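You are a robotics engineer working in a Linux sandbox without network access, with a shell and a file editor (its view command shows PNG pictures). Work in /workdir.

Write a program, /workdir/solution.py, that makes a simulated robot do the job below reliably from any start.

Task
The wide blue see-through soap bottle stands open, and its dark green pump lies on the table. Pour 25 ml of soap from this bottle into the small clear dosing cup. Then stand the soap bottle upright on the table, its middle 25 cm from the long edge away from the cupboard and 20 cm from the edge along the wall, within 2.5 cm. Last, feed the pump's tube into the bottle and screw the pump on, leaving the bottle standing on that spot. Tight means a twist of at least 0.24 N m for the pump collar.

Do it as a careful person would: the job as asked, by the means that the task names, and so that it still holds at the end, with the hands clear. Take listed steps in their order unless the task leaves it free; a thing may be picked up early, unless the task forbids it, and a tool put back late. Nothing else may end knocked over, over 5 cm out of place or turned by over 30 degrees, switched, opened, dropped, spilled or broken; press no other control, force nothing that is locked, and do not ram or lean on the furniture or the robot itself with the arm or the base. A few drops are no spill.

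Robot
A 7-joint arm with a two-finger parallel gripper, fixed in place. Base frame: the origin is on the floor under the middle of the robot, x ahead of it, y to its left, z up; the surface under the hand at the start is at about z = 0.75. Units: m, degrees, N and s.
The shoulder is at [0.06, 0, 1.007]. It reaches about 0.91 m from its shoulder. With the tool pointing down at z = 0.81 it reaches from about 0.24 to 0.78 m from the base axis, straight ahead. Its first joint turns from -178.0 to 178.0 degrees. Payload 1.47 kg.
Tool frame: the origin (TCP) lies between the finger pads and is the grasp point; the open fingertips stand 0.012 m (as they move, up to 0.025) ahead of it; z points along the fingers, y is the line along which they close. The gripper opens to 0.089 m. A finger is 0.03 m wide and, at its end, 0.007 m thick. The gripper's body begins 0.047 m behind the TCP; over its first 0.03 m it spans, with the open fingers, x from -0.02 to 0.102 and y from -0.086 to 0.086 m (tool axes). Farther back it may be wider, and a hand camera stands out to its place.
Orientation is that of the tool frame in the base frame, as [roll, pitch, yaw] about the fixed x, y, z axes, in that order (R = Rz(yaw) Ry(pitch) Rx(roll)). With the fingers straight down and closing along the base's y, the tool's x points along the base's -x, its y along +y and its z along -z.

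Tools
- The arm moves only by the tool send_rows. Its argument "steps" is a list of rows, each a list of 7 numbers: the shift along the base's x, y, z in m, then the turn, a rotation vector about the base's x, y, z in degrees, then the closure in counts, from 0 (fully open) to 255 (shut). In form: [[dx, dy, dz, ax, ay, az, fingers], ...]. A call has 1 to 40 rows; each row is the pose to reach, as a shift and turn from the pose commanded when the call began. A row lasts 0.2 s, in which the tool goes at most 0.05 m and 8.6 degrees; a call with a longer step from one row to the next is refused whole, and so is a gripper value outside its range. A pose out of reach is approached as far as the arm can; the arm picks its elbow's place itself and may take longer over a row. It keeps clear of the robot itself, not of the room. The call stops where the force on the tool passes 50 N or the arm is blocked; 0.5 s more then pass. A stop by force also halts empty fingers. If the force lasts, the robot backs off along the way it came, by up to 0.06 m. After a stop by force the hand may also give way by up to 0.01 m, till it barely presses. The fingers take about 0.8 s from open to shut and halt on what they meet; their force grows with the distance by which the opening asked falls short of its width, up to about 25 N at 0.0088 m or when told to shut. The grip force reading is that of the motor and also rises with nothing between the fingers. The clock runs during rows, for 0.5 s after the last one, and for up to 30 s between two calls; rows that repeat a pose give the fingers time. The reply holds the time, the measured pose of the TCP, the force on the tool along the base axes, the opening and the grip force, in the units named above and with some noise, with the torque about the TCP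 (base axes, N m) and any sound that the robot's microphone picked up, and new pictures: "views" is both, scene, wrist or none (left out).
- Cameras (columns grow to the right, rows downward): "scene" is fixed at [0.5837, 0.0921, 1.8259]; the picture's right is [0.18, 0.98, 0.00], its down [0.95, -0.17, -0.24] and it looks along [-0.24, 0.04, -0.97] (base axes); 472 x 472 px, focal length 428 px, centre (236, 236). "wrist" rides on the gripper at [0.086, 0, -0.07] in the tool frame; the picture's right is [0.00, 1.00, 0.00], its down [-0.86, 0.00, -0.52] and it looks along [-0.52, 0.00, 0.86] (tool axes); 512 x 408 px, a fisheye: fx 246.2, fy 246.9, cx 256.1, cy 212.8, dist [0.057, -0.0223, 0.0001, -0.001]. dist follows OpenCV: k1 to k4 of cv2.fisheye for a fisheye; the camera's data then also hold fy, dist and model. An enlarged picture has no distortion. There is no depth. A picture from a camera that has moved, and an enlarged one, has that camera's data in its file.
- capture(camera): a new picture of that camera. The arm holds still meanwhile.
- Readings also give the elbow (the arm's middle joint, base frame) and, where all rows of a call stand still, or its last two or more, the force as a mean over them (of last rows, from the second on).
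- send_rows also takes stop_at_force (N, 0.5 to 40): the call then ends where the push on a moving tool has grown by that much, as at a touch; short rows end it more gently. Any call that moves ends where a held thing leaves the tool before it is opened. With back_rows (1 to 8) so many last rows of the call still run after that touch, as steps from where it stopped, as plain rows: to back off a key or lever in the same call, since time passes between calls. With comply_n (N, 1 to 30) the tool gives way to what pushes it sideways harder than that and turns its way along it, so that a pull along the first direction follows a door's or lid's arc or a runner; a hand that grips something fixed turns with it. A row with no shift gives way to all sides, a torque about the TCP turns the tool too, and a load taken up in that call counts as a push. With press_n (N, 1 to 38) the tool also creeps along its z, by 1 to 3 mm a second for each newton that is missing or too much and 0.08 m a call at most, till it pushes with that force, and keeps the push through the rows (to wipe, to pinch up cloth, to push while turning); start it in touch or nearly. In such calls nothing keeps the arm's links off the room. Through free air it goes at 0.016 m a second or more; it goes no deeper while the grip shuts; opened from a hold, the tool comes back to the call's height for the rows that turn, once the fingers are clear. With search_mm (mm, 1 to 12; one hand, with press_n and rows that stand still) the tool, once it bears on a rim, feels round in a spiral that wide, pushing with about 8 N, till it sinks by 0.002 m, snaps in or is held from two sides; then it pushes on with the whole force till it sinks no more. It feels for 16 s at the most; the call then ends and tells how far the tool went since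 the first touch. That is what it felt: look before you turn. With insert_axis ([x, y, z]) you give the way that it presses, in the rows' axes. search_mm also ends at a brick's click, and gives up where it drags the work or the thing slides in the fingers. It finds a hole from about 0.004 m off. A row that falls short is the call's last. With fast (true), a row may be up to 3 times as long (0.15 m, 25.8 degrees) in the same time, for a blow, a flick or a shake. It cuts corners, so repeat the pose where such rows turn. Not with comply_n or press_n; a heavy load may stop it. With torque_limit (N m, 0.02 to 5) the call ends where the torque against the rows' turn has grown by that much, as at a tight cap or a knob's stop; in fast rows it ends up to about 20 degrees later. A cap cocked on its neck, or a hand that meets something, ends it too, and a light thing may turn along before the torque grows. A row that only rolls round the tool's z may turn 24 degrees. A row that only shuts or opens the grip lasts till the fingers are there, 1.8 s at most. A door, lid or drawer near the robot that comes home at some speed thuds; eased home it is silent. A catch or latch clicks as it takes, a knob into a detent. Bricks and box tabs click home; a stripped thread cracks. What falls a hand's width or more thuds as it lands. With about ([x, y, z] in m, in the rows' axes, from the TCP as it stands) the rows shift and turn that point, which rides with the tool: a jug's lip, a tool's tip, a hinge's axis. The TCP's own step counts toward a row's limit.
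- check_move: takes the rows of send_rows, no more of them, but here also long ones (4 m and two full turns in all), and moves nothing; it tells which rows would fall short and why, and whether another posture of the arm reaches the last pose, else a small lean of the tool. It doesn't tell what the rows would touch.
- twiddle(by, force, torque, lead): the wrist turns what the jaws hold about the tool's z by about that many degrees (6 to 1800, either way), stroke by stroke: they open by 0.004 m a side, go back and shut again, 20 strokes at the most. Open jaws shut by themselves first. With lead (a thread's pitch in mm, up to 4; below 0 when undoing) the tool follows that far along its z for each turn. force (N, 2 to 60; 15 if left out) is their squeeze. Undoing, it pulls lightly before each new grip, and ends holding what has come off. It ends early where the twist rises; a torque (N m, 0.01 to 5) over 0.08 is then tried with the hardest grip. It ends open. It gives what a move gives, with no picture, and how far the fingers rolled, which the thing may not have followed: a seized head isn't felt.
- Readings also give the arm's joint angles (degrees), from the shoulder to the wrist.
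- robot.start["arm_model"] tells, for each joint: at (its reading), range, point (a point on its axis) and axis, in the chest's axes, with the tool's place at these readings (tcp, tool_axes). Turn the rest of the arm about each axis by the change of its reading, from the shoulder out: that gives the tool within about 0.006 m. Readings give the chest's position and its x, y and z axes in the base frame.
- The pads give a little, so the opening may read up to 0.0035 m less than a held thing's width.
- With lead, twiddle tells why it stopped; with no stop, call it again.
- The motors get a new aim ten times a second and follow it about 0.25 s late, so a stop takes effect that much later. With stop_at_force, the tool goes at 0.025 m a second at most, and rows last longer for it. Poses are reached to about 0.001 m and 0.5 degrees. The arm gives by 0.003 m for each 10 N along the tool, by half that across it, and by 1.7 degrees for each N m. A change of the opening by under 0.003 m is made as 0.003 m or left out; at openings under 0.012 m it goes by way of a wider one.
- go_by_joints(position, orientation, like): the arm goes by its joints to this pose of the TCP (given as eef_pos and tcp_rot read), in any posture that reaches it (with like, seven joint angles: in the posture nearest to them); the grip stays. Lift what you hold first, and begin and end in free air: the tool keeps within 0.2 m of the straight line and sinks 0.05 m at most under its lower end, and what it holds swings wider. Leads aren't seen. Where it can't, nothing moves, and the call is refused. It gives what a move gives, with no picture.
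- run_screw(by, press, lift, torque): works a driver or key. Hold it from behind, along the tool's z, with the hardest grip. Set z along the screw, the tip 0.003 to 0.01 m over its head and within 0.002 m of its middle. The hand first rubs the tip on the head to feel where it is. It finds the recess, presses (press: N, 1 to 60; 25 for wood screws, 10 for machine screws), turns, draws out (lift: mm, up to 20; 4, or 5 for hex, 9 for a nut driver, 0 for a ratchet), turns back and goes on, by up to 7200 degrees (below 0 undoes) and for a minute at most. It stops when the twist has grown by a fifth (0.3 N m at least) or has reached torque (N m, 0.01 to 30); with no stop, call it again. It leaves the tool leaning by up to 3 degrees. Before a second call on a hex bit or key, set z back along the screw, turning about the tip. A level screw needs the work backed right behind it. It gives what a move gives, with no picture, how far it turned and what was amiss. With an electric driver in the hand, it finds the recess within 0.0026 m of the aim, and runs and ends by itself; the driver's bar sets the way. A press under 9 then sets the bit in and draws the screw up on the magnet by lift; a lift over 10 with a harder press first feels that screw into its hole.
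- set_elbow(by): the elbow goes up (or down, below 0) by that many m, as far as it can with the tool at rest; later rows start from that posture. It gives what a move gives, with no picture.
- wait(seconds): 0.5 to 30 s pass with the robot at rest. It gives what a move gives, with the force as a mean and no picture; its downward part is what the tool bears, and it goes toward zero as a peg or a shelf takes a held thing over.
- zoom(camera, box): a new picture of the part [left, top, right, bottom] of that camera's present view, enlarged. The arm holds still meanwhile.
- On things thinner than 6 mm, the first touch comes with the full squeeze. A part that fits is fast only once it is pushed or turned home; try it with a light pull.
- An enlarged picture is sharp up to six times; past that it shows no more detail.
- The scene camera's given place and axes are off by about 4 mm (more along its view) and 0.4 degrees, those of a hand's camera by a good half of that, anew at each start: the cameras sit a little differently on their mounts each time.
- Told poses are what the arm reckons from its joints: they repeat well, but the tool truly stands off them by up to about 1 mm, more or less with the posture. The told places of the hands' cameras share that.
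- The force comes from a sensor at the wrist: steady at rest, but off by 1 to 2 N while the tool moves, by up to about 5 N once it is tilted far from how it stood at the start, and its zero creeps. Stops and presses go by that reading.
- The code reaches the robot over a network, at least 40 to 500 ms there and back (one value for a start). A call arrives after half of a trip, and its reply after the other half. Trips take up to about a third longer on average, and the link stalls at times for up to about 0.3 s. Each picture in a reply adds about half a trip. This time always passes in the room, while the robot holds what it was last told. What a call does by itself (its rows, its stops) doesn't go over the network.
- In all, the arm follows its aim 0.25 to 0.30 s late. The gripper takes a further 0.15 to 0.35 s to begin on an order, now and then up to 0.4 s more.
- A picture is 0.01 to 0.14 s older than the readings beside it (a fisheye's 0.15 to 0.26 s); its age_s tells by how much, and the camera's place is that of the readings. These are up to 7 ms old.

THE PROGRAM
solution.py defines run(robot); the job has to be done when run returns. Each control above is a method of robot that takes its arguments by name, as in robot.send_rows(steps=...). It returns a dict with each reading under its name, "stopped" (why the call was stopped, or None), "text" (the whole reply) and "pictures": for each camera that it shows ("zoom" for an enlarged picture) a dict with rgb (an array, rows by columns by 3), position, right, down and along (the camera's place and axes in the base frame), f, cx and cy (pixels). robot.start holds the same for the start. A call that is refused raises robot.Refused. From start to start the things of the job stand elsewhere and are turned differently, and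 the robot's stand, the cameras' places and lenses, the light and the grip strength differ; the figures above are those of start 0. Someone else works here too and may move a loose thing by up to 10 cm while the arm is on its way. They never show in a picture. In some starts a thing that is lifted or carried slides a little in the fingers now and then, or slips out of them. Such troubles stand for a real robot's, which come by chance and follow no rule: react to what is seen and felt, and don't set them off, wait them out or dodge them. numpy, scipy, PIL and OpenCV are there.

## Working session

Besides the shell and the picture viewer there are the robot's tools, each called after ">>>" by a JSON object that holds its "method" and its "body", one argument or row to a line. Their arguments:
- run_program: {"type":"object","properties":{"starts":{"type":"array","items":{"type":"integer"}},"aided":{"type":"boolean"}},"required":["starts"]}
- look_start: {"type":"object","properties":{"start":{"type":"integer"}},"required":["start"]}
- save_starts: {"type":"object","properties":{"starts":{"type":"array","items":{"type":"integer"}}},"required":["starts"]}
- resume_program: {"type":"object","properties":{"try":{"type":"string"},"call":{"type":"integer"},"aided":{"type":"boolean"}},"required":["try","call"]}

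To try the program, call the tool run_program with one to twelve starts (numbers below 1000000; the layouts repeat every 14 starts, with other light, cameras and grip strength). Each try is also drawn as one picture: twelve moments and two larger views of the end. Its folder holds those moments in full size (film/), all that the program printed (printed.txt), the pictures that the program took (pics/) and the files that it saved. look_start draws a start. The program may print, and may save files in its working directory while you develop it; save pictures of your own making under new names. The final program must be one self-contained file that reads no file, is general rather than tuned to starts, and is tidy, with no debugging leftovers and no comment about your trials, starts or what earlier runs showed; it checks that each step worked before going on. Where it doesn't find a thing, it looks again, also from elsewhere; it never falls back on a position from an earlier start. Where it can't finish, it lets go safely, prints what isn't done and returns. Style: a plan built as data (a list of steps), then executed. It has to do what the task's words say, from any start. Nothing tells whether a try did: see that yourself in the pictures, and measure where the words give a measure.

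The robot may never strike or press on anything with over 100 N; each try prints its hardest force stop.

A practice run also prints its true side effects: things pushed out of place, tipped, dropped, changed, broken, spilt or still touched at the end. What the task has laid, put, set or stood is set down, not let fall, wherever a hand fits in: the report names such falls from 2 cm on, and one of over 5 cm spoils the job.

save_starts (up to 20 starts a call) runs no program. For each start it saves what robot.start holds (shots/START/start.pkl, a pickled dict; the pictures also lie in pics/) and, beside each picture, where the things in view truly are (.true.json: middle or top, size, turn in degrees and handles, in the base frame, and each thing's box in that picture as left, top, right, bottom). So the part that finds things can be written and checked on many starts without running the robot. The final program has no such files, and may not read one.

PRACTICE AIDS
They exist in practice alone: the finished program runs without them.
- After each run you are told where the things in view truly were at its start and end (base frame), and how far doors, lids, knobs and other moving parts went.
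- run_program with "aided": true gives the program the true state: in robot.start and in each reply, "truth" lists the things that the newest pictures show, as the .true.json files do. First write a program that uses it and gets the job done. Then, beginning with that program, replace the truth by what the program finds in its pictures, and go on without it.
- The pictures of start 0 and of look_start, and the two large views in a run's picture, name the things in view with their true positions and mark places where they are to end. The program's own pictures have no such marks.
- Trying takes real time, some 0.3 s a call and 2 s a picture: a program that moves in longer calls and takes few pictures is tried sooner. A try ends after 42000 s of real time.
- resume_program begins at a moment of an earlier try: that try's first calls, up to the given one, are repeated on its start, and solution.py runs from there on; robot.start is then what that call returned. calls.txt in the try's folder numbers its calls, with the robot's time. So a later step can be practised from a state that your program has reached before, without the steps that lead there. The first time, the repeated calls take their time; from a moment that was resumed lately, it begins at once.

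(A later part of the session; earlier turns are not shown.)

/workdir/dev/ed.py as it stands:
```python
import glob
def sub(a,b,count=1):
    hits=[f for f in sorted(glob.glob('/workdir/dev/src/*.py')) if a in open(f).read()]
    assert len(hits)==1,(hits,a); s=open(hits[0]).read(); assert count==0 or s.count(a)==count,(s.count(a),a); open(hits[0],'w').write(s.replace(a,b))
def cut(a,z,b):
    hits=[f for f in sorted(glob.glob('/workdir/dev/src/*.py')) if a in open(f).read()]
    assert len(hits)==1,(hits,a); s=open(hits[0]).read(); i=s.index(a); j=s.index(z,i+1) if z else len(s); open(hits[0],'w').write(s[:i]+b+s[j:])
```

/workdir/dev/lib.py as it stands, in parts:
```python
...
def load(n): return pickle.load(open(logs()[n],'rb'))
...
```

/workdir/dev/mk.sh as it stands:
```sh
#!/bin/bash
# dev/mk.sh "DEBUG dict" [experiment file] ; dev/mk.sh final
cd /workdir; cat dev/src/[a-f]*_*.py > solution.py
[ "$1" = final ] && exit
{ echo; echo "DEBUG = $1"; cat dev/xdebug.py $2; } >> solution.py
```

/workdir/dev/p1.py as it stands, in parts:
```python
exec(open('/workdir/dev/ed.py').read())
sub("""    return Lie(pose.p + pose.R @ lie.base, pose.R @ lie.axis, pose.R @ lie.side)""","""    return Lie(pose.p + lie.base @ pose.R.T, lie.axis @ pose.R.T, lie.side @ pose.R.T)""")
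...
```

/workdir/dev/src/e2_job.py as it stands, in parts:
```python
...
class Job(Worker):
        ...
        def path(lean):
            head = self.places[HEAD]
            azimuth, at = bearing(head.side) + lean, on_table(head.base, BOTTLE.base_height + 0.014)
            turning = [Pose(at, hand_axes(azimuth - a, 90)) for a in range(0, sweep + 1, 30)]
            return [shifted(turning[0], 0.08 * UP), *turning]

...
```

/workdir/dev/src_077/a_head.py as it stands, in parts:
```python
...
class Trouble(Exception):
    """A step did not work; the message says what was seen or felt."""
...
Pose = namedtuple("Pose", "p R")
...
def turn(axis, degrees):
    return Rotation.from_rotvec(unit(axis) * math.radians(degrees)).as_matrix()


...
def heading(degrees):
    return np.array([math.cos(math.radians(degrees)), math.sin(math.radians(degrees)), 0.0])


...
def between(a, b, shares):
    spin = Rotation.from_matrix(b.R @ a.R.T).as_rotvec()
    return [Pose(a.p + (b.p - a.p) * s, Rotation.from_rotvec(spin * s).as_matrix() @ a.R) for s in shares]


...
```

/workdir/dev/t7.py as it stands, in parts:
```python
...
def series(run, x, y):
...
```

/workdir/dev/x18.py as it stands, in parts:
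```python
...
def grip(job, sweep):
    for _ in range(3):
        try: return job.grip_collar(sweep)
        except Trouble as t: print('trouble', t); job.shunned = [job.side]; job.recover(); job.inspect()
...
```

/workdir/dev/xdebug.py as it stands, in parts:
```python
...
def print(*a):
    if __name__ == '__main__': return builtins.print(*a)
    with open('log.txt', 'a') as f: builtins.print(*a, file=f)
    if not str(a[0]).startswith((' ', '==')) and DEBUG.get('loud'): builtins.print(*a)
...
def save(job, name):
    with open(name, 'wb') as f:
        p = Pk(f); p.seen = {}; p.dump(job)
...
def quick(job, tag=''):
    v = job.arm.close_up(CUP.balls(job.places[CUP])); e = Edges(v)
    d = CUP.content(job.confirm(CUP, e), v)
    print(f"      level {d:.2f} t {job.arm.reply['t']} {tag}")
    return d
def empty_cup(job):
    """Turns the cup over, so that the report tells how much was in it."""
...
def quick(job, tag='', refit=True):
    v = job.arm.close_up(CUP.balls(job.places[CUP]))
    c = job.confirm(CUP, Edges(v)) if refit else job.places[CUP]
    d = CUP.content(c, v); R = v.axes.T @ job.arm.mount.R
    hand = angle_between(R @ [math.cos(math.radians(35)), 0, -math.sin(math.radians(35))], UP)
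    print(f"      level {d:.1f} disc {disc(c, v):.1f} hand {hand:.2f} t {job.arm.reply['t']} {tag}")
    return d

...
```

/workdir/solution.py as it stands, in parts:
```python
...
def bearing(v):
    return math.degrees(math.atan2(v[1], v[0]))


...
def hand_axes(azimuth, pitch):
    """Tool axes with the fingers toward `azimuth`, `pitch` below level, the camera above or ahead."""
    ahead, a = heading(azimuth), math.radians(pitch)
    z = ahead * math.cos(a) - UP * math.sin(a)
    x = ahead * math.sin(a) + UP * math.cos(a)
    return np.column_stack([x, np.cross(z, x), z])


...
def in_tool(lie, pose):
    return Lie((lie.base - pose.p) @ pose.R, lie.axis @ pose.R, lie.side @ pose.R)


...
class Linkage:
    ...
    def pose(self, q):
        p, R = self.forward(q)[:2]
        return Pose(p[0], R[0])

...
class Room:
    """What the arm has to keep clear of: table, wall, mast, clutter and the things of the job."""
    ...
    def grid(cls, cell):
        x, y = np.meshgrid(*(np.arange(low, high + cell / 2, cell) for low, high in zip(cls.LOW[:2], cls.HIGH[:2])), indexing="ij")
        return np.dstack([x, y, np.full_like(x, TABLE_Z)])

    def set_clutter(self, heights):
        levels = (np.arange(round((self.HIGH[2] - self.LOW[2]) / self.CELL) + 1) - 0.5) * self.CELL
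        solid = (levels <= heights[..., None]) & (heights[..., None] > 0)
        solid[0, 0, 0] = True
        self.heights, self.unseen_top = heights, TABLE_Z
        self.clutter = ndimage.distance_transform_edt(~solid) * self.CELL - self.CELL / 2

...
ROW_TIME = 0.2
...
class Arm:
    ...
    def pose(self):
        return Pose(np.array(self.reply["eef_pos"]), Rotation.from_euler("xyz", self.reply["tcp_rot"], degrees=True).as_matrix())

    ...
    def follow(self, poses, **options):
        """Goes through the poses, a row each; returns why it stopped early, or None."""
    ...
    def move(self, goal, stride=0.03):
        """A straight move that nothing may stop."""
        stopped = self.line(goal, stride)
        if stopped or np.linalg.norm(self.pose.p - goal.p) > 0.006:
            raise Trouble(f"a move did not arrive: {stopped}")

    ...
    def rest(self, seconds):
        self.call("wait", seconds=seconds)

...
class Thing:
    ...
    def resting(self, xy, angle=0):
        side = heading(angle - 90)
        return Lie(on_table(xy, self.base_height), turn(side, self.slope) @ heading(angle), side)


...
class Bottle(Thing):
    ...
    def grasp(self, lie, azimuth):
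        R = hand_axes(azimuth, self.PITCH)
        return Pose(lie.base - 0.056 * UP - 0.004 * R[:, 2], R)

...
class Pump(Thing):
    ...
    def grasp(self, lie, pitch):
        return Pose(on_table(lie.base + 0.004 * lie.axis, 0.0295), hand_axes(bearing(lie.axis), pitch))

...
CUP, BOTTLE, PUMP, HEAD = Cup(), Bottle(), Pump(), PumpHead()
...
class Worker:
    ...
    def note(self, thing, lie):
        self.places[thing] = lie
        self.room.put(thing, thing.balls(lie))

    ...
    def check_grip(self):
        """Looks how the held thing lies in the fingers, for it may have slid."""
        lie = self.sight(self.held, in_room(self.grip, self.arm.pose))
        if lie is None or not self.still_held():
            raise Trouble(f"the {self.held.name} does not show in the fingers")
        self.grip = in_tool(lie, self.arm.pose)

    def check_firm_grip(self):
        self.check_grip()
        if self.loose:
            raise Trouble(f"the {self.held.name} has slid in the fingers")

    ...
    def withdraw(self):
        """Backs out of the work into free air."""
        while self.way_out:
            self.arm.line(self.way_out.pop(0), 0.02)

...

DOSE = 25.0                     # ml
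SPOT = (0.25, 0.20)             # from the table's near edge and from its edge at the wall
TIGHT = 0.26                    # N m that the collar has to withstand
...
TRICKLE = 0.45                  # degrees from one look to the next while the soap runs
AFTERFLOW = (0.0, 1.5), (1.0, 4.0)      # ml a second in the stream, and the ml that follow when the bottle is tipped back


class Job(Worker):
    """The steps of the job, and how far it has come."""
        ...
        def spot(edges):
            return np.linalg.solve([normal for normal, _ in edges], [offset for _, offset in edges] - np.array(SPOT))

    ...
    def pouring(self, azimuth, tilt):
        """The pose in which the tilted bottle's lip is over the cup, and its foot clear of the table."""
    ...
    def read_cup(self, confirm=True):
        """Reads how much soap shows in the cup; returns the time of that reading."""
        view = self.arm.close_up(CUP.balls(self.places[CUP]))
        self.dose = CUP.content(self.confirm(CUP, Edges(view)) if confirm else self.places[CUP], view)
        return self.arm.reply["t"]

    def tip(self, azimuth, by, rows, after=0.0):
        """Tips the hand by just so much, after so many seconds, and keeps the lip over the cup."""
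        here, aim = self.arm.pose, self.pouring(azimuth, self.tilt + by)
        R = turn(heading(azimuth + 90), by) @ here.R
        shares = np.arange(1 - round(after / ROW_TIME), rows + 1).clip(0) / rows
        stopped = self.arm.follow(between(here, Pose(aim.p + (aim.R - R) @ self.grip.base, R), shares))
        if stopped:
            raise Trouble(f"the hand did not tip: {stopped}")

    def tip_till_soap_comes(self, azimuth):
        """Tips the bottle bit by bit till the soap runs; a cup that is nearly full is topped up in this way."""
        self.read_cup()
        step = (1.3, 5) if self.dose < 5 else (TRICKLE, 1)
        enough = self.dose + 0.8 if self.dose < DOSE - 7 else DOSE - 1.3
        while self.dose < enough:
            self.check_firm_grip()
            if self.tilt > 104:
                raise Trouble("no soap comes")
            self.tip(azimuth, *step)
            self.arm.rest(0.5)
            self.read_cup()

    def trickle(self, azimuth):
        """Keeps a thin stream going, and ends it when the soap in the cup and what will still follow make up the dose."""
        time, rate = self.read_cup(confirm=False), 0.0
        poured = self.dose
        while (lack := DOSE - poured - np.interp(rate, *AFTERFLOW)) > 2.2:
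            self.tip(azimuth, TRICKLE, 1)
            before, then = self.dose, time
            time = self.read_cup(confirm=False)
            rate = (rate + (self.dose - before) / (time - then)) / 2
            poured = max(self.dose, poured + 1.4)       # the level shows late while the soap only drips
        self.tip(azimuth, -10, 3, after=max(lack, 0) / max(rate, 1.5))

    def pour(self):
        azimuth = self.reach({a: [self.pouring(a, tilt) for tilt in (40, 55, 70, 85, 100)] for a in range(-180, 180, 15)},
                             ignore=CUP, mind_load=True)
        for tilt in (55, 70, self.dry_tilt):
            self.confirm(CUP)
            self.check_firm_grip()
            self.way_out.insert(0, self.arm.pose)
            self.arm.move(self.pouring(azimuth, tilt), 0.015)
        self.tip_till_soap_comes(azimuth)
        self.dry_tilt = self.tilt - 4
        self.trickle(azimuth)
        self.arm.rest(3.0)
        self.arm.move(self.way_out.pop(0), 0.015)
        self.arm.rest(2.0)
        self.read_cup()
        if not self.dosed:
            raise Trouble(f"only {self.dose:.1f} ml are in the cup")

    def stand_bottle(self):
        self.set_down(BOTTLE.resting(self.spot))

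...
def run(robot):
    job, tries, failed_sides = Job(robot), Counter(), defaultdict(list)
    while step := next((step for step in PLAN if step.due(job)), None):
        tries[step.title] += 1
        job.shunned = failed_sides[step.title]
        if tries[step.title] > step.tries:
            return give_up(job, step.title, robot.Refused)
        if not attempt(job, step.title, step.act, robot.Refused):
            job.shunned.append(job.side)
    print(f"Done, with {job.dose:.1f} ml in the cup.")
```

```bash
cd /workdir; cat dev/x9.py; cat > dev/x19.py <<'EOF'
_Job0 = _Job
class _Job(_Job0):
    def __init__(self, robot):
        now = robot.start; robot.start = pickle.load(open(f"/workdir/shots/{DEBUG['start']}/start.pkl", 'rb'))
        _Job0.__init__(self, robot); self.arm.reply = now; self.arm.closure = 255
def setup(job):
    job.room.set_clutter(np.zeros(Room.grid(Room.CELL).shape[:2])); job.room.wall = (np.array([0, 1.0]), 0.6)
    job.note(CUP, CUP.resting(np.array(DEBUG['cup']))); job.spot = np.array([0.45, 0.3])
    lie = BOTTLE.resting(np.array([0.4, 0.0])); job.held, job.grip = BOTTLE, in_tool(lie, BOTTLE.grasp(lie, 0))
    job.first_places[BOTTLE] = BOTTLE.resting(job.spot)
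    return round((bearing(job.arm.pose.R[:, 1]) - bearing(hand_axes(0, 90)[:, 1])) / 15) * 15
def finish(job, azimuth):
    job.arm.move(job.pouring(azimuth, 70), 0.015); job.arm.rest(2); quick(job, 'final')
    job.arm.move(job.pouring(azimuth, 55), 0.015); job.arm.move(job.pouring(azimuth, 40), 0.015)
    job.stand_bottle(); job.withdraw(); empty_cup(job)
def experiment(job):
    azimuth = setup(job); DEBUG['moves'] = 0
    if DEBUG.get('back'): job.tip(azimuth, -10, 3); job.arm.rest(3); quick(job, 'tipped back')
    job.check_grip(); print('azimuth', azimuth, 'tilt', job.tilt)
    if 'body' in globals(): body(job, azimuth)
    if DEBUG.get('empty', 1): finish(job, azimuth)
EOF
dev/mk.sh "dict(fits=0, start=120, cup=(0.268, 0.007), back=1)" dev/x19.py; python3 -c "import ast;ast.parse(open('solution.py').read())"
```

```text
def experiment(job):
    arm = job.arm; DEBUG['fits'] = 0
    job.set_down(job.first_places[BOTTLE]); job.withdraw()
    sides = []
    for pitch in (68, 90, 50):
        try:
            sides.append(job.look_at(job.places[CUP].base + 0.024 * UP, 0.2, sides, pitch)); job.read_cup(); print('seen', pitch, round(job.dose, 1))
        except Trouble as t: print(t)
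    base = job.places[CUP].base
    arm.open_to(0.07)
    def cup_path(a):
        g = Pose(base + 0.042 * UP, hand_axes(a, 35)); mid = 0.7 * base + 0.3 * on_table(0.5 * heading(bearing(base))) + 0.15 * UP
        return [shifted(g, 0.12 * UP), shifted(g, 0.05 * UP), g, shifted(g, 0.1 * UP)] + [Pose(mid, hand_axes(a, p)) for p in (60, 85, 110, 135, 155)]
    a = job.reach({a: cup_path(a) for a in range(-180, 180, 15)}, ignore=CUP); P = cup_path(a)
    arm.line(P[1]); arm.line(P[2]); arm.open_to(0.040); say('cup gripped')
    for p in P[3:]: arm.line(p, 0.015)
    arm.rest(20); v = arm.picture(); cv2.imwrite('tipped.png', v.rgb[..., ::-1].astype(np.uint8))
```

>>> {"method": "resume_program", "body": {
  "try": "077_start120",
  "call": 202,
  "aided": true
}}

```text
start 120: the program crashed; ended at 328 s after 20 calls; force stops 0; side effects: none; picture: runs/079_start120/film.png
truly, at the start (base frame, m): soap pump bottle middle [0.31, 0.141, 0.817], turned -148.0 degrees; dosing cup middle [0.268, 0.007, 0.774], turned -152.0 degrees; table top top [0.7, -0.025, 0.75], turned 0.0 degrees; pump collar middle [0.654, 0.239, 0.771], turned 0.0 degrees; soap pump middle [0.656, 0.151, 0.76], slid to -0.0 (shut 0.0, open 0.011)
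truly, at the end (base frame, m): soap pump bottle middle [0.451, 0.298, 0.817], turned 45.0 degrees; dosing cup middle [0.268, 0.007, 0.774], turned -152.0 degrees; table top top [0.7, -0.025, 0.75], turned 0.0 degrees; pump collar middle [0.654, 0.239, 0.771], turned 0.0 degrees; white spray button middle [0.699, 0.482, 0.859], slid to -0.0 (shut 0.0, open 0.005); spray hood middle [0.699, 0.482, 0.856], turned -25.0 degrees; spray top middle [0.699, 0.482, 0.803], turned -25.0 degrees; soap pump middle [0.656, 0.151, 0.76], slid to -0.0 (shut 0.0, open 0.011); slim spray bottle middle [0.699, 0.482, 0.795], turned -25.0 degrees; blue spray button middle [0.761, 0.472, 0.874], slid to -0.0 (shut 0.0, open 0.005); spray top middle [0.761, 0.472, 0.811], turned 20.0 degrees; tall spray bottle middle [0.761, 0.472, 0.803], turned 20.0 degrees
truly, parts that move: soap pump slides from 0 (shut) to 11 (open) mm: -0 at the start, -0 to -0 on the way, -0 at the end; blue spray button slides from 0 (shut) to 5 (open) mm: -0 at the start, -0 to -0 on the way, -0 at the end; white spray button slides from 0 (shut) to 5 (open) mm: -0 at the start, -0 to -0 on the way, -0 at the end
Traceback (most recent call last):
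  File "solution.py", line 1497, in run
    if 'experiment' in globals() and not DEBUG.get('stop') and not DEBUG.get('after'): return experiment(job)
                                                                                              ~~~~~~~~~~^^^^^
  File "solution.py", line 1583, in experiment
    if DEBUG.get('empty', 1): finish(job, azimuth)
                              ~~~~~~^^^^^^^^^^^^^^
  File "solution.py", line 1577, in finish
    job.stand_bottle(); job.withdraw(); empty_cup(job)
                                        ~~~~~~~~~^^^^^
  File "solution.py", line 1522, in empty_cup
    a = job.reach({a: path(a) for a in range(-180, 180, 30)}, ignore=CUP)
  File "solution.py", line 832, in reach
    raise Trouble("the arm finds no free way there")
<run_path>.Trouble: the arm finds no free way there
```

```bash
cd /workdir; d=$(ls -dt runs/*/ | head -1); echo $d; cut -c1-160 $d/log.txt | head -30
```

```text
runs/079_start120/
      level 25.1 disc 25.0 hand 92.89 t 296.2 tipped back
azimuth -45 tilt 82.7803802810288
      level 25.3 disc 25.3 hand 79.85 t 303.7 final
```

```bash
cd /workdir; sed -n '/^def between/,/^$/p' dev/src/a_head.py; cat > /tmp/e.py <<'EOF'
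exec(open('dev/ed.py').read())
sub("""AFTERFLOW = (0.0, 1.5), (1.0, 4.0)      # ml a second in the stream, and the ml that follow when the bottle is tipped back
""", """AFTERFLOW = (0.0, 1.5), (1.0, 3.4)      # ml a second in the stream, and the ml that follow when the bottle is tipped back
DIP = np.array([1, 2, 3, 3, 3, 3, 3, 3, 3, 2, 1, 0]) / 3        # a short dip of the bottle, row by row
""")
cut("    def tip(self, azimuth, by, rows", "    def trickle(self", '''    def tip(self, azimuth, by, shares):
        """Tips the hand by these shares of an angle, a row for each, and keeps the lip over the cup."""
        if self.tilt + by > 106:
            raise Trouble("no soap comes")
        here, aim = self.arm.pose, self.pouring(azimuth, self.tilt + by)
        R = turn(heading(azimuth + 90), by) @ here.R
        stopped = self.arm.follow(between(here, Pose(aim.p + (aim.R - R) @ self.grip.base, R), shares))
        if stopped:
            raise Trouble(f"the hand did not tip: {stopped}")

    def tip_till_soap_comes(self, azimuth):
        while self.dose < FIRST_DROPS:
            self.check_firm_grip()
            self.tip(azimuth, 1.3, np.linspace(0.2, 1, 5))
            self.arm.rest(0.5)
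            self.read_cup()
        self.dry_tilt = self.tilt - 4

''')
sub("self.tip(azimuth, TRICKLE, 1)", "self.tip(azimuth, TRICKLE, np.ones(1))")
sub("""        self.tip(azimuth, -10, 3, after=max(lack, 0) / max(rate, 1.5))
""", '''        delay = round(max(lack, 0) / max(rate, 1.5) / ROW_TIME)
        self.tip(azimuth, -10, np.r_[np.zeros(delay), 1, 2, 3] / 3)
        self.arm.rest(3.0)
        self.read_cup()

    def top_up(self, azimuth):
        """Adds what is lacking by short dips, each a little deeper, and reads the cup only when nothing runs."""
        deepest = self.dry_tilt + 5
        while not self.dosed:
            self.check_firm_grip()
            self.tip(azimuth, deepest - self.tilt, DIP)
            self.arm.rest(3.0)
            self.read_cup()
            deepest += 0.6
''')
sub("""        self.tip_till_soap_comes(azimuth)
        self.dry_tilt = self.tilt - 4
        self.trickle(azimuth)
        self.arm.rest(3.0)
""", """        self.read_cup()
        if self.dose < FIRST_DROPS:
            self.tip_till_soap_comes(azimuth)
            self.trickle(azimuth)
        self.top_up(azimuth)
""")
sub("DOSE = 25.0                     # ml\n", "DOSE, FIRST_DROPS = 25.0, 0.8   # ml\n")
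sub("""    print(f"Done, with {job.dose:.1f} ml in the cup.")
""", """    if job.dose > DOSE + 3:
        print(f"Not done: the dose is too large, at {job.dose:.1f} ml. The bottle stands closed on its spot.")
    else:
        print(f"Done, with {job.dose:.1f} ml in the cup.")
""")
EOF
python3 /tmp/e.py
{ cat dev/x9.py; cat <<'EOF'
AFTERFLOW = (0.0, 1.5), (1.0 + DEBUG['short'], 3.4 + DEBUG['short'])
_top = Job.top_up
def top_up(job, azimuth):
    print(f'first {job.dose:.1f} dry {job.dry_tilt:.1f} tilt {job.tilt:.1f}'); _top(job, azimuth)
Job.top_up = top_up
EOF
} > dev/x20.py
dev/mk.sh "dict(fits=0, moves=0, stop='stand the bottle on its spot', short=3.5)" dev/x20.py; python3 -c "import ast;ast.parse(open('solution.py').read())"
```

```text
def between(a, b, shares):
    spin = Rotation.from_matrix(b.R @ a.R.T).as_rotvec()
    return [Pose(a.p + (b.p - a.p) * s, Rotation.from_rotvec(spin * s).as_matrix() @ a.R) for s in shares]
```

>>> {"method": "run_program", "body": {
  "starts": [120,123,124,118,116,128],
  "aided": true
}}

```text
start 120: the program ran to its end; ended at 307 s after 178 calls; force stops 0; side effects: dosing cup tipped; spilled 23 ml or g; dosing cup was pushed out of place; dosing cup is still touched; something was spilt; picture: runs/080_start120/film.png
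truly, at the start (base frame, m): soap pump bottle middle [0.31, 0.141, 0.817], turned -148.0 degrees; dosing cup middle [0.268, 0.007, 0.774], turned -152.0 degrees; table top top [0.7, -0.025, 0.75], turned 0.0 degrees; pump collar middle [0.654, 0.239, 0.771], turned 0.0 degrees; soap pump middle [0.656, 0.151, 0.76], slid to -0.0 (shut 0.0, open 0.011)
truly, at the end (base frame, m): soap pump bottle middle [0.311, 0.141, 0.817], turned -149.0 degrees; dosing cup middle [0.33, -0.004, 0.908], turned 113.0 degrees; table top top [0.7, -0.025, 0.75], turned 0.0 degrees; jar lid middle [0.59, -0.2, 0.779], turned 0.0 degrees; travel jar middle [0.59, -0.2, 0.766], turned 0.0 degrees; soap pump middle [0.656, 0.151, 0.76], slid to -0.0 (shut 0.0, open 0.011); pump collar middle [0.654, 0.239, 0.771], turned 0.0 degrees; bottle cap middle [0.6, -0.33, 0.831], turned -85.0 degrees; medium travel bottle middle [0.6, -0.33, 0.793], turned -85.0 degrees
truly, parts that move: soap pump slides from 0 (shut) to 11 (open) mm: -0 at the start, -0 to -0 on the way, -0 at the end; white spray button slides from 0 (shut) to 5 (open) mm: -0 at the start, -0 to -0 on the way, -0 at the end; blue spray button slides from 0 (shut) to 5 (open) mm: -0 at the start, -0 to -0 on the way, -0 at the end; pump swivel turns from 0 (shut) to 360 (open) degrees: -0 at the start, -0 to -0 on the way, -0 at the end; kitchen scale tare button slides from 0 (shut) to 2 (open) mm: -0 at the start, -0 to -0 on the way, -0 at the end

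start 123: the program ran to its end; ended at 344 s after 182 calls; force stops 0; side effects: dosing cup tipped; spilled 22 ml or g; dosing cup was pushed out of place; dosing cup is still touched; something was spilt; picture: runs/080_start123/film.png
truly, at the start (base frame, m): soap pump bottle middle [0.471, 0.085, 0.817], turned 4.0 degrees; dosing cup middle [0.288, -0.186, 0.774], turned -100.0 degrees; table top top [0.7, -0.025, 0.75], turned 0.0 degrees; jar lid middle [0.59, -0.2, 0.779], turned 0.0 degrees; bottle cap middle [0.6, -0.33, 0.831], turned -85.0 degrees; travel jar middle [0.59, -0.2, 0.766], turned 0.0 degrees; medium travel bottle middle [0.6, -0.33, 0.793], turned -85.0 degrees; bottle cap middle [0.69, -0.335, 0.831], turned -95.0 degrees; medium travel bottle middle [0.69, -0.335, 0.793], turned -95.0 degrees; sponge middle [0.72, -0.2, 0.766]
truly, at the end (base frame, m): soap pump bottle middle [0.47, 0.084, 0.817], turned -15.0 degrees; dosing cup middle [0.338, -0.201, 0.908], turned -9.0 degrees; table top top [0.7, -0.025, 0.75], turned 0.0 degrees; jar lid middle [0.59, -0.2, 0.779], turned 0.0 degrees; travel jar middle [0.59, -0.2, 0.766], turned 0.0 degrees; bottle cap middle [0.6, -0.33, 0.831], turned -85.0 degrees; medium travel bottle middle [0.6, -0.33, 0.793], turned -85.0 degrees; bottle cap middle [0.69, -0.335, 0.831], turned -95.0 degrees; medium travel bottle middle [0.69, -0.335, 0.793], turned -95.0 degrees; sponge middle [0.72, -0.2, 0.766]
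truly, parts that move: soap pump slides from 0 (shut) to 11 (open) mm: -0 at the start, -0 to -0 on the way, -0 at the end; pump swivel turns from 0 (shut) to 360 (open) degrees: -0 at the start, -0 to -0 on the way, -0 at the end; white spray button slides from 0 (shut) to 5 (open) mm: -0 at the start, -0 to -0 on the way, -0 at the end; blue spray button slides from 0 (shut) to 5 (open) mm: -0 at the start, -0 to -0 on the way, -0 at the end; kitchen scale tare button slides from 0 (shut) to 2 (open) mm: -0 at the start, -0 to -0 on the way, -0 at the end

start 124: the program ran to its end; ended at 338 s after 176 calls; force stops 0; side effects: dosing cup tipped; spilled 22 ml or g; dosing cup was pushed out of place; dosing cup is still touched; something was spilt; picture: runs/080_start124/film.png
truly, at the start (base frame, m): soap pump bottle middle [0.393, 0.07, 0.817], turned 81.0 degrees; dosing cup middle [0.678, -0.079, 0.774], turned -80.0 degrees; table top top [0.7, -0.025, 0.75], turned 0.0 degrees; soap pump middle [0.656, 0.151, 0.76], slid to -0.0 (shut 0.0, open 0.011); pump collar middle [0.654, 0.239, 0.771], turned 0.0 degrees; white spray button middle [0.699, 0.343, 0.859], slid to -0.0 (shut 0.0, open 0.005); spray hood middle [0.699, 0.343, 0.856], turned -25.0 degrees; jar lid middle [0.59, -0.2, 0.779], turned 0.0 degrees; spray top middle [0.699, 0.343, 0.803], turned -25.0 degrees; travel jar middle [0.59, -0.2, 0.766], turned 0.0 degrees; blue spray button middle [0.761, 0.333, 0.874], slid to -0.0 (shut 0.0, open 0.005); spray top middle [0.761, 0.333, 0.811], turned 20.0 degrees; slim spray bottle middle [0.699, 0.343, 0.795], turned -25.0 degrees
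truly, at the end (base frame, m): soap pump bottle middle [0.392, 0.072, 0.817], turned -74.0 degrees; dosing cup middle [0.624, -0.057, 0.907], turned 71.0 degrees; table top top [0.7, -0.025, 0.75], turned 0.0 degrees; jar lid middle [0.59, -0.2, 0.779], turned 0.0 degrees; sponge middle [0.72, -0.2, 0.766]; soap pump middle [0.656, 0.151, 0.76], slid to -0.0 (shut 0.0, open 0.011); bottle cap middle [0.6, -0.33, 0.831], turned -85.0 degrees; pump swivel middle [0.653, 0.172, 0.763], turned to -0.0 degrees (shut 0.0, open 360.0); medium travel bottle middle [0.6, -0.33, 0.793], turned -85.0 degrees; pump collar middle [0.654, 0.239, 0.771], turned 0.0 degrees; funnel middle [0.795, -0.32, 0.787], turned 110.0 degrees; khaki cloth middle [0.997, -0.174, 0.764], its own corners [[0.858, -0.308, 0.753], [1.08, -0.386, 0.753], [1.149, -0.044, 0.753], [0.932, 0.038, 0.753]], 52% lying open; mixing cup middle [0.785, -0.445, 0.8], turned 0.0 degrees; spray top middle [0.699, 0.343, 0.803], turned -25.0 degrees; blue spray button middle [0.761, 0.333, 0.874], slid to -0.0 (shut 0.0, open 0.005); spray top middle [0.761, 0.333, 0.811], turned 20.0 degrees
truly, parts that move: soap pump slides from 0 (shut) to 11 (open) mm: -0 at the start, -0 to -0 on the way, -0 at the end; white spray button slides from 0 (shut) to 5 (open) mm: -0 at the start, -0 to -0 on the way, -0 at the end; blue spray button slides from 0 (shut) to 5 (open) mm: -0 at the start, -0 to -0 on the way, -0 at the end; pump swivel turns from 0 (shut) to 360 (open) degrees: -0 at the start, -0 to -0 on the way, -0 at the end; kitchen scale tare button slides from 0 (shut) to 2 (open) mm: -0 at the start, -0 to -0 on the way, -0 at the end

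start 118: the program ran to its end; ended at 257 s after 160 calls; force stops 0; side effects: dosing cup tipped; spilled 25 ml or g; dosing cup was pushed out of place; dosing cup is still touched; something was spilt; picture: runs/080_start118/film.png
truly, at the start (base frame, m): soap pump bottle middle [0.41, 0.057, 0.817], turned 158.0 degrees; dosing cup middle [0.506, 0.082, 0.774], turned 87.0 degrees; table top top [0.75, -0.025, 0.75], turned 0.0 degrees; jar lid middle [0.64, -0.2, 0.779], turned 0.0 degrees
truly, at the end (base frame, m): soap pump bottle middle [0.41, 0.057, 0.817], turned 157.0 degrees; dosing cup middle [0.506, 0.098, 0.907], turned -129.0 degrees; table top top [0.75, -0.025, 0.75], turned 0.0 degrees; soap pump middle [0.706, 0.151, 0.76], slid to -0.0 (shut 0.0, open 0.011); pump swivel middle [0.703, 0.172, 0.763], turned to -0.0 degrees (shut 0.0, open 360.0); pump collar middle [0.704, 0.239, 0.771], turned 0.0 degrees; white spray button middle [0.749, 0.277, 0.859], slid to -0.0 (shut 0.0, open 0.005); spray hood middle [0.749, 0.277, 0.856], turned -25.0 degrees; spray top middle [0.749, 0.277, 0.803], turned -25.0 degrees; slim spray bottle middle [0.749, 0.277, 0.795], turned -25.0 degrees; jar lid middle [0.64, -0.2, 0.779], turned 0.0 degrees; blue spray button middle [0.811, 0.267, 0.874], slid to -0.0 (shut 0.0, open 0.005); spray top middle [0.811, 0.267, 0.811], turned 20.0 degrees; tall spray bottle middle [0.811, 0.267, 0.803], turned 20.0 degrees
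truly, parts that move: white spray button slides from 0 (shut) to 5 (open) mm: -0 at the start, -0 to -0 on the way, -0 at the end; blue spray button slides from 0 (shut) to 5 (open) mm: -0 at the start, -0 to -0 on the way, -0 at the end; soap pump slides from 0 (shut) to 11 (open) mm: -0 at the start, -0 to -0 on the way, -0 at the end; pump swivel turns from 0 (shut) to 360 (open) degrees: -0 at the start, -0 to -0 on the way, -0 at the end

start 116: the program ran to its end; ended at 253 s after 158 calls; force stops 0; side effects: dosing cup tipped; spilled 22 ml or g; dosing cup was pushed out of place; dosing cup is still touched; something was spilt; picture: runs/080_start116/film.png
truly, at the start (base frame, m): soap pump bottle middle [0.541, 0.112, 0.817], turned -10.0 degrees; dosing cup middle [0.416, -0.035, 0.774], turned -1.0 degrees; table top top [0.7, -0.075, 0.75], turned 0.0 degrees; jar lid middle [0.59, -0.25, 0.779], turned 0.0 degrees; travel jar middle [0.59, -0.25, 0.766], turned 0.0 degrees
truly, at the end (base frame, m): soap pump bottle middle [0.54, 0.113, 0.817], turned -24.0 degrees; dosing cup middle [0.441, -0.023, 0.908], turned 2.0 degrees; table top top [0.7, -0.075, 0.75], turned 0.0 degrees; jar lid middle [0.59, -0.25, 0.779], turned 0.0 degrees; soap pump middle [0.656, 0.101, 0.76], slid to -0.0 (shut 0.0, open 0.011); travel jar middle [0.59, -0.25, 0.766], turned 0.0 degrees; pump swivel middle [0.653, 0.122, 0.763], turned to -0.0 degrees (shut 0.0, open 360.0); pump collar middle [0.654, 0.189, 0.771], turned 0.0 degrees; sponge middle [0.72, -0.25, 0.766]; white spray button middle [0.699, 0.281, 0.859], slid to -0.0 (shut 0.0, open 0.005); spray hood middle [0.699, 0.281, 0.856], turned -25.0 degrees; spray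 top middle [0.699, 0.281, 0.803], turned -25.0 degrees; slim spray bottle middle [0.699, 0.281, 0.795], turned -25.0 degrees; blue spray button middle [0.761, 0.271, 0.874], slid to -0.0 (shut 0.0, open 0.005); spray top middle [0.761, 0.271, 0.811], turned 20.0 degrees
truly, parts that move: soap pump slides from 0 (shut) to 11 (open) mm: -0 at the start, -0 to -0 on the way, -0 at the end; white spray button slides from 0 (shut) to 5 (open) mm: -0 at the start, -0 to -0 on the way, -0 at the end; blue spray button slides from 0 (shut) to 5 (open) mm: -0 at the start, -0 to -0 on the way, -0 at the end; pump swivel turns from 0 (shut) to 360 (open) degrees: -0 at the start, -0 to -0 on the way, -0 at the end

start 128: the program ran to its end; ended at 289 s after 155 calls; force stops 0; side effects: dosing cup tipped; spilled 24 ml or g; dosing cup was pushed out of place; dosing cup is still touched; something was spilt; picture: runs/080_start128/film.png
truly, at the start (base frame, m): soap pump bottle middle [0.521, 0.189, 0.817], turned -136.0 degrees; dosing cup middle [0.529, 0.003, 0.774], turned 134.0 degrees; table top top [0.75, 0.025, 0.75], turned 0.0 degrees; soap pump middle [0.706, 0.201, 0.76], slid to -0.0 (shut 0.0, open 0.011)
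truly, at the end (base frame, m): soap pump bottle middle [0.521, 0.19, 0.817], turned -150.0 degrees; dosing cup middle [0.512, -0.012, 0.908], turned 158.0 degrees; table top top [0.75, 0.025, 0.75], turned 0.0 degrees; jar lid middle [0.64, -0.15, 0.779], turned 0.0 degrees; travel jar middle [0.64, -0.15, 0.766], turned 0.0 degrees; bottle cap middle [0.65, -0.28, 0.831], turned -85.0 degrees; sponge middle [0.77, -0.15, 0.766]; medium travel bottle middle [0.65, -0.28, 0.793], turned -85.0 degrees; pump collar middle [0.704, 0.289, 0.771], turned 0.0 degrees; bottle cap middle [0.74, -0.285, 0.831], turned -95.0 degrees; medium travel bottle middle [0.74, -0.285, 0.793], turned -95.0 degrees; funnel middle [0.845, -0.27, 0.787], turned 110.0 degrees
truly, parts that move: soap pump slides from 0 (shut) to 11 (open) mm: -0 at the start, -0 to -0 on the way, -0 at the end; white spray button slides from 0 (shut) to 5 (open) mm: -0 at the start, -0 to -0 on the way, -0 at the end; blue spray button slides from 0 (shut) to 5 (open) mm: -0 at the start, -0 to -0 on the way, -0 at the end; pump swivel turns from 0 (shut) to 360 (open) degrees: -0 at the start, -0 to -0 on the way, -0 at the end
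```

```bash
cd /workdir; n=$(ls -dt runs/*/ | head -1 | cut -c6-8); for d in runs/${n}_start*; do echo "--- $d"; grep -v '^ \|^==\|^first\|^seen' $d/log.txt | cut -c1-120; sed -n '/^first/,$p' $d/log.txt | awk '/^first/ {printf "%s | ", $0} /^ +dose/ {printf "%s ", $2} /^seen/ {printf "(%s) ", $2} END {print ""}'; done
```

```text
--- runs/080_start116
first 22.1 dry 83.5 tilt 80.6 | 23.3 23.4 23.0 (68) 23.8 (90) 23.6 (50) 
--- runs/080_start118
first 20.3 dry 85.7 tilt 82.1 | 22.9 26.0 26.1 26.1 (68) 26.4 (90) 26.4 (50) 
--- runs/080_start120
first 20.5 dry 87.5 tilt 83.8 | 21.4 22.4 24.5 24.8 24.4 (68) 24.6 (90) 24.4 (50) 
--- runs/080_start123
first 17.9 dry 88.6 tilt 85.6 | 17.9 17.8 23.3 23.4 23.1 (68) 23.8 (90) 23.3 (50) 
--- runs/080_start124
first 22.1 dry 88.5 tilt 85.0 | 23.1 23.3 23.5 (68) 22.6 (90) 23.0 (50) 
--- runs/080_start128
first 21.7 dry 83.8 tilt 80.3 | 22.6 24.3 24.4 24.5 (68) 24.8 (90) 24.8 (50) 
```

```bash
cd /workdir; grep "dose\|first" runs/080_start123/log.txt | tail -22 | awk '{printf "%s@%s/%s  ", $2, $4, $6} END {print ""}'; python3 - <<'EOF'
import glob, json, sys, numpy as np
from PIL import Image, ImageDraw
sys.path.insert(0, 'dev'); import t7
rows = t7.series('080_start123', 0.288, -0.186); print([(n, round(d, 1)) for n, t, d, a in rows][-16:])
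ns = [r[0] for r in rows]; fs = sorted(glob.glob('runs/080_start123/pics/*_zoom.png'))
k = [i for i, r in enumerate(rows) if r[2] > 23][0]; lo, hi = rows[k - 4][0], rows[k][0]
fs = [f for f in fs if lo <= int(f.split('/')[-1][:3]) <= hi][-8:]
im = Image.new('RGB', (4 * 340, 2 * 340))
for i, f in enumerate(fs):
    p = Image.open(f).convert('RGB').resize((340, 340)).rotate(180); ImageDraw.Draw(p).text((3, 3), f.split('/')[-1][:3], fill='yellow'); im.paste(p, (i % 4 * 340, i // 4 * 340))
im.save('dev/m123.png')
EOF
```

```text
0.0@169.3/86.8  0.0@176.1/88.7  0.0@183.0/89.8  0.0@189.8/90.9  0.0@196.6/91.7  3.2@203.4/92.6  3.2@203.4/92.6  3.3@205.7/93.3  6.5@207.1/93.9  9.3@208.6/94.2  11.3@210.2/94.7  14.9@211.7/94.8  16.7@213.2/95.4  17.9@220.1/85.6  17.9@88.6/85.6  17.9@230.8/86.7  17.8@241.5/86.7  23.3@252.0/85.3  23.4@257.5/69.1  23.1@285.9/0.0  23.8@296.1/0.0  23.3@298.7/0.0  
[(130, 0.0), (134, 0.0), (139, 0.0), (143, 3.3), (144, 3.2), (147, 3.2), (149, 6.4), (151, 9.2), (153, 11.6), (155, 14.6), (157, 16.4), (161, 17.9), (165, 17.9), (170, 17.8), (175, 23.3), (178, 23.4)]
```

View /workdir/dev/m123.png

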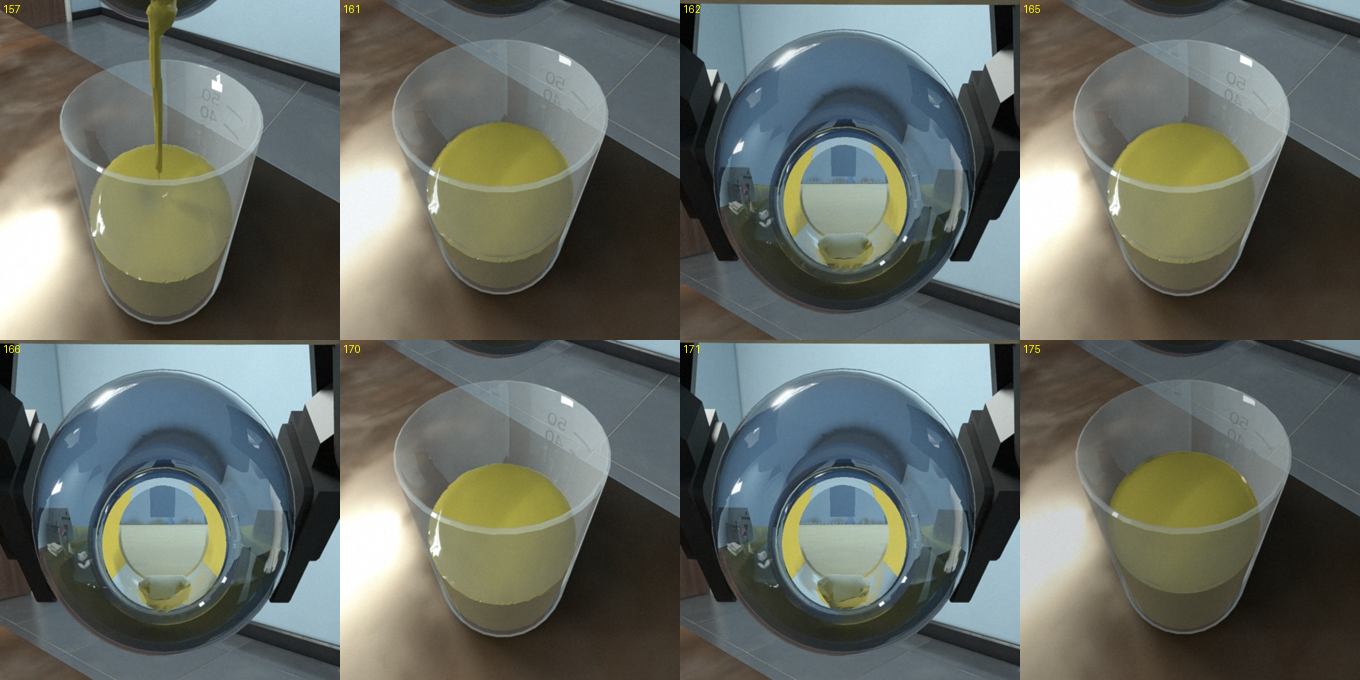

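```bash
cd /workdir; cat > /tmp/e.py <<'EOF'
exec(open('dev/ed.py').read())
sub("""        deepest = self.dry_tilt + 5
        while not self.dosed:
            self.check_firm_grip()
            self.tip(azimuth, deepest - self.tilt, DIP)
""", """        resting, deepest = self.tilt, self.dry_tilt + 4
        while self.dose < DOSE - 1:
            self.check_firm_grip()
            if abs(self.tilt - resting) > 2.5:          # the bottle has slid; less than that is the look's own scatter
                resting = self.tilt
            self.tip(azimuth, deepest - resting, DIP)
""")
sub("deepest += 0.6", "deepest += TRICKLE")
sub("(1.0, 3.4) ", "(1.0, 3.6) ")
EOF
python3 /tmp/e.py; sed -i 's/3.4 + DEBUG/3.6 + DEBUG/' dev/x20.py
dev/mk.sh "dict(fits=0, moves=0, stop='stand the bottle on its spot', short=1.8)" dev/x20.py; python3 -c "import ast;ast.parse(open('solution.py').read())"
```

```text
(no output)
```

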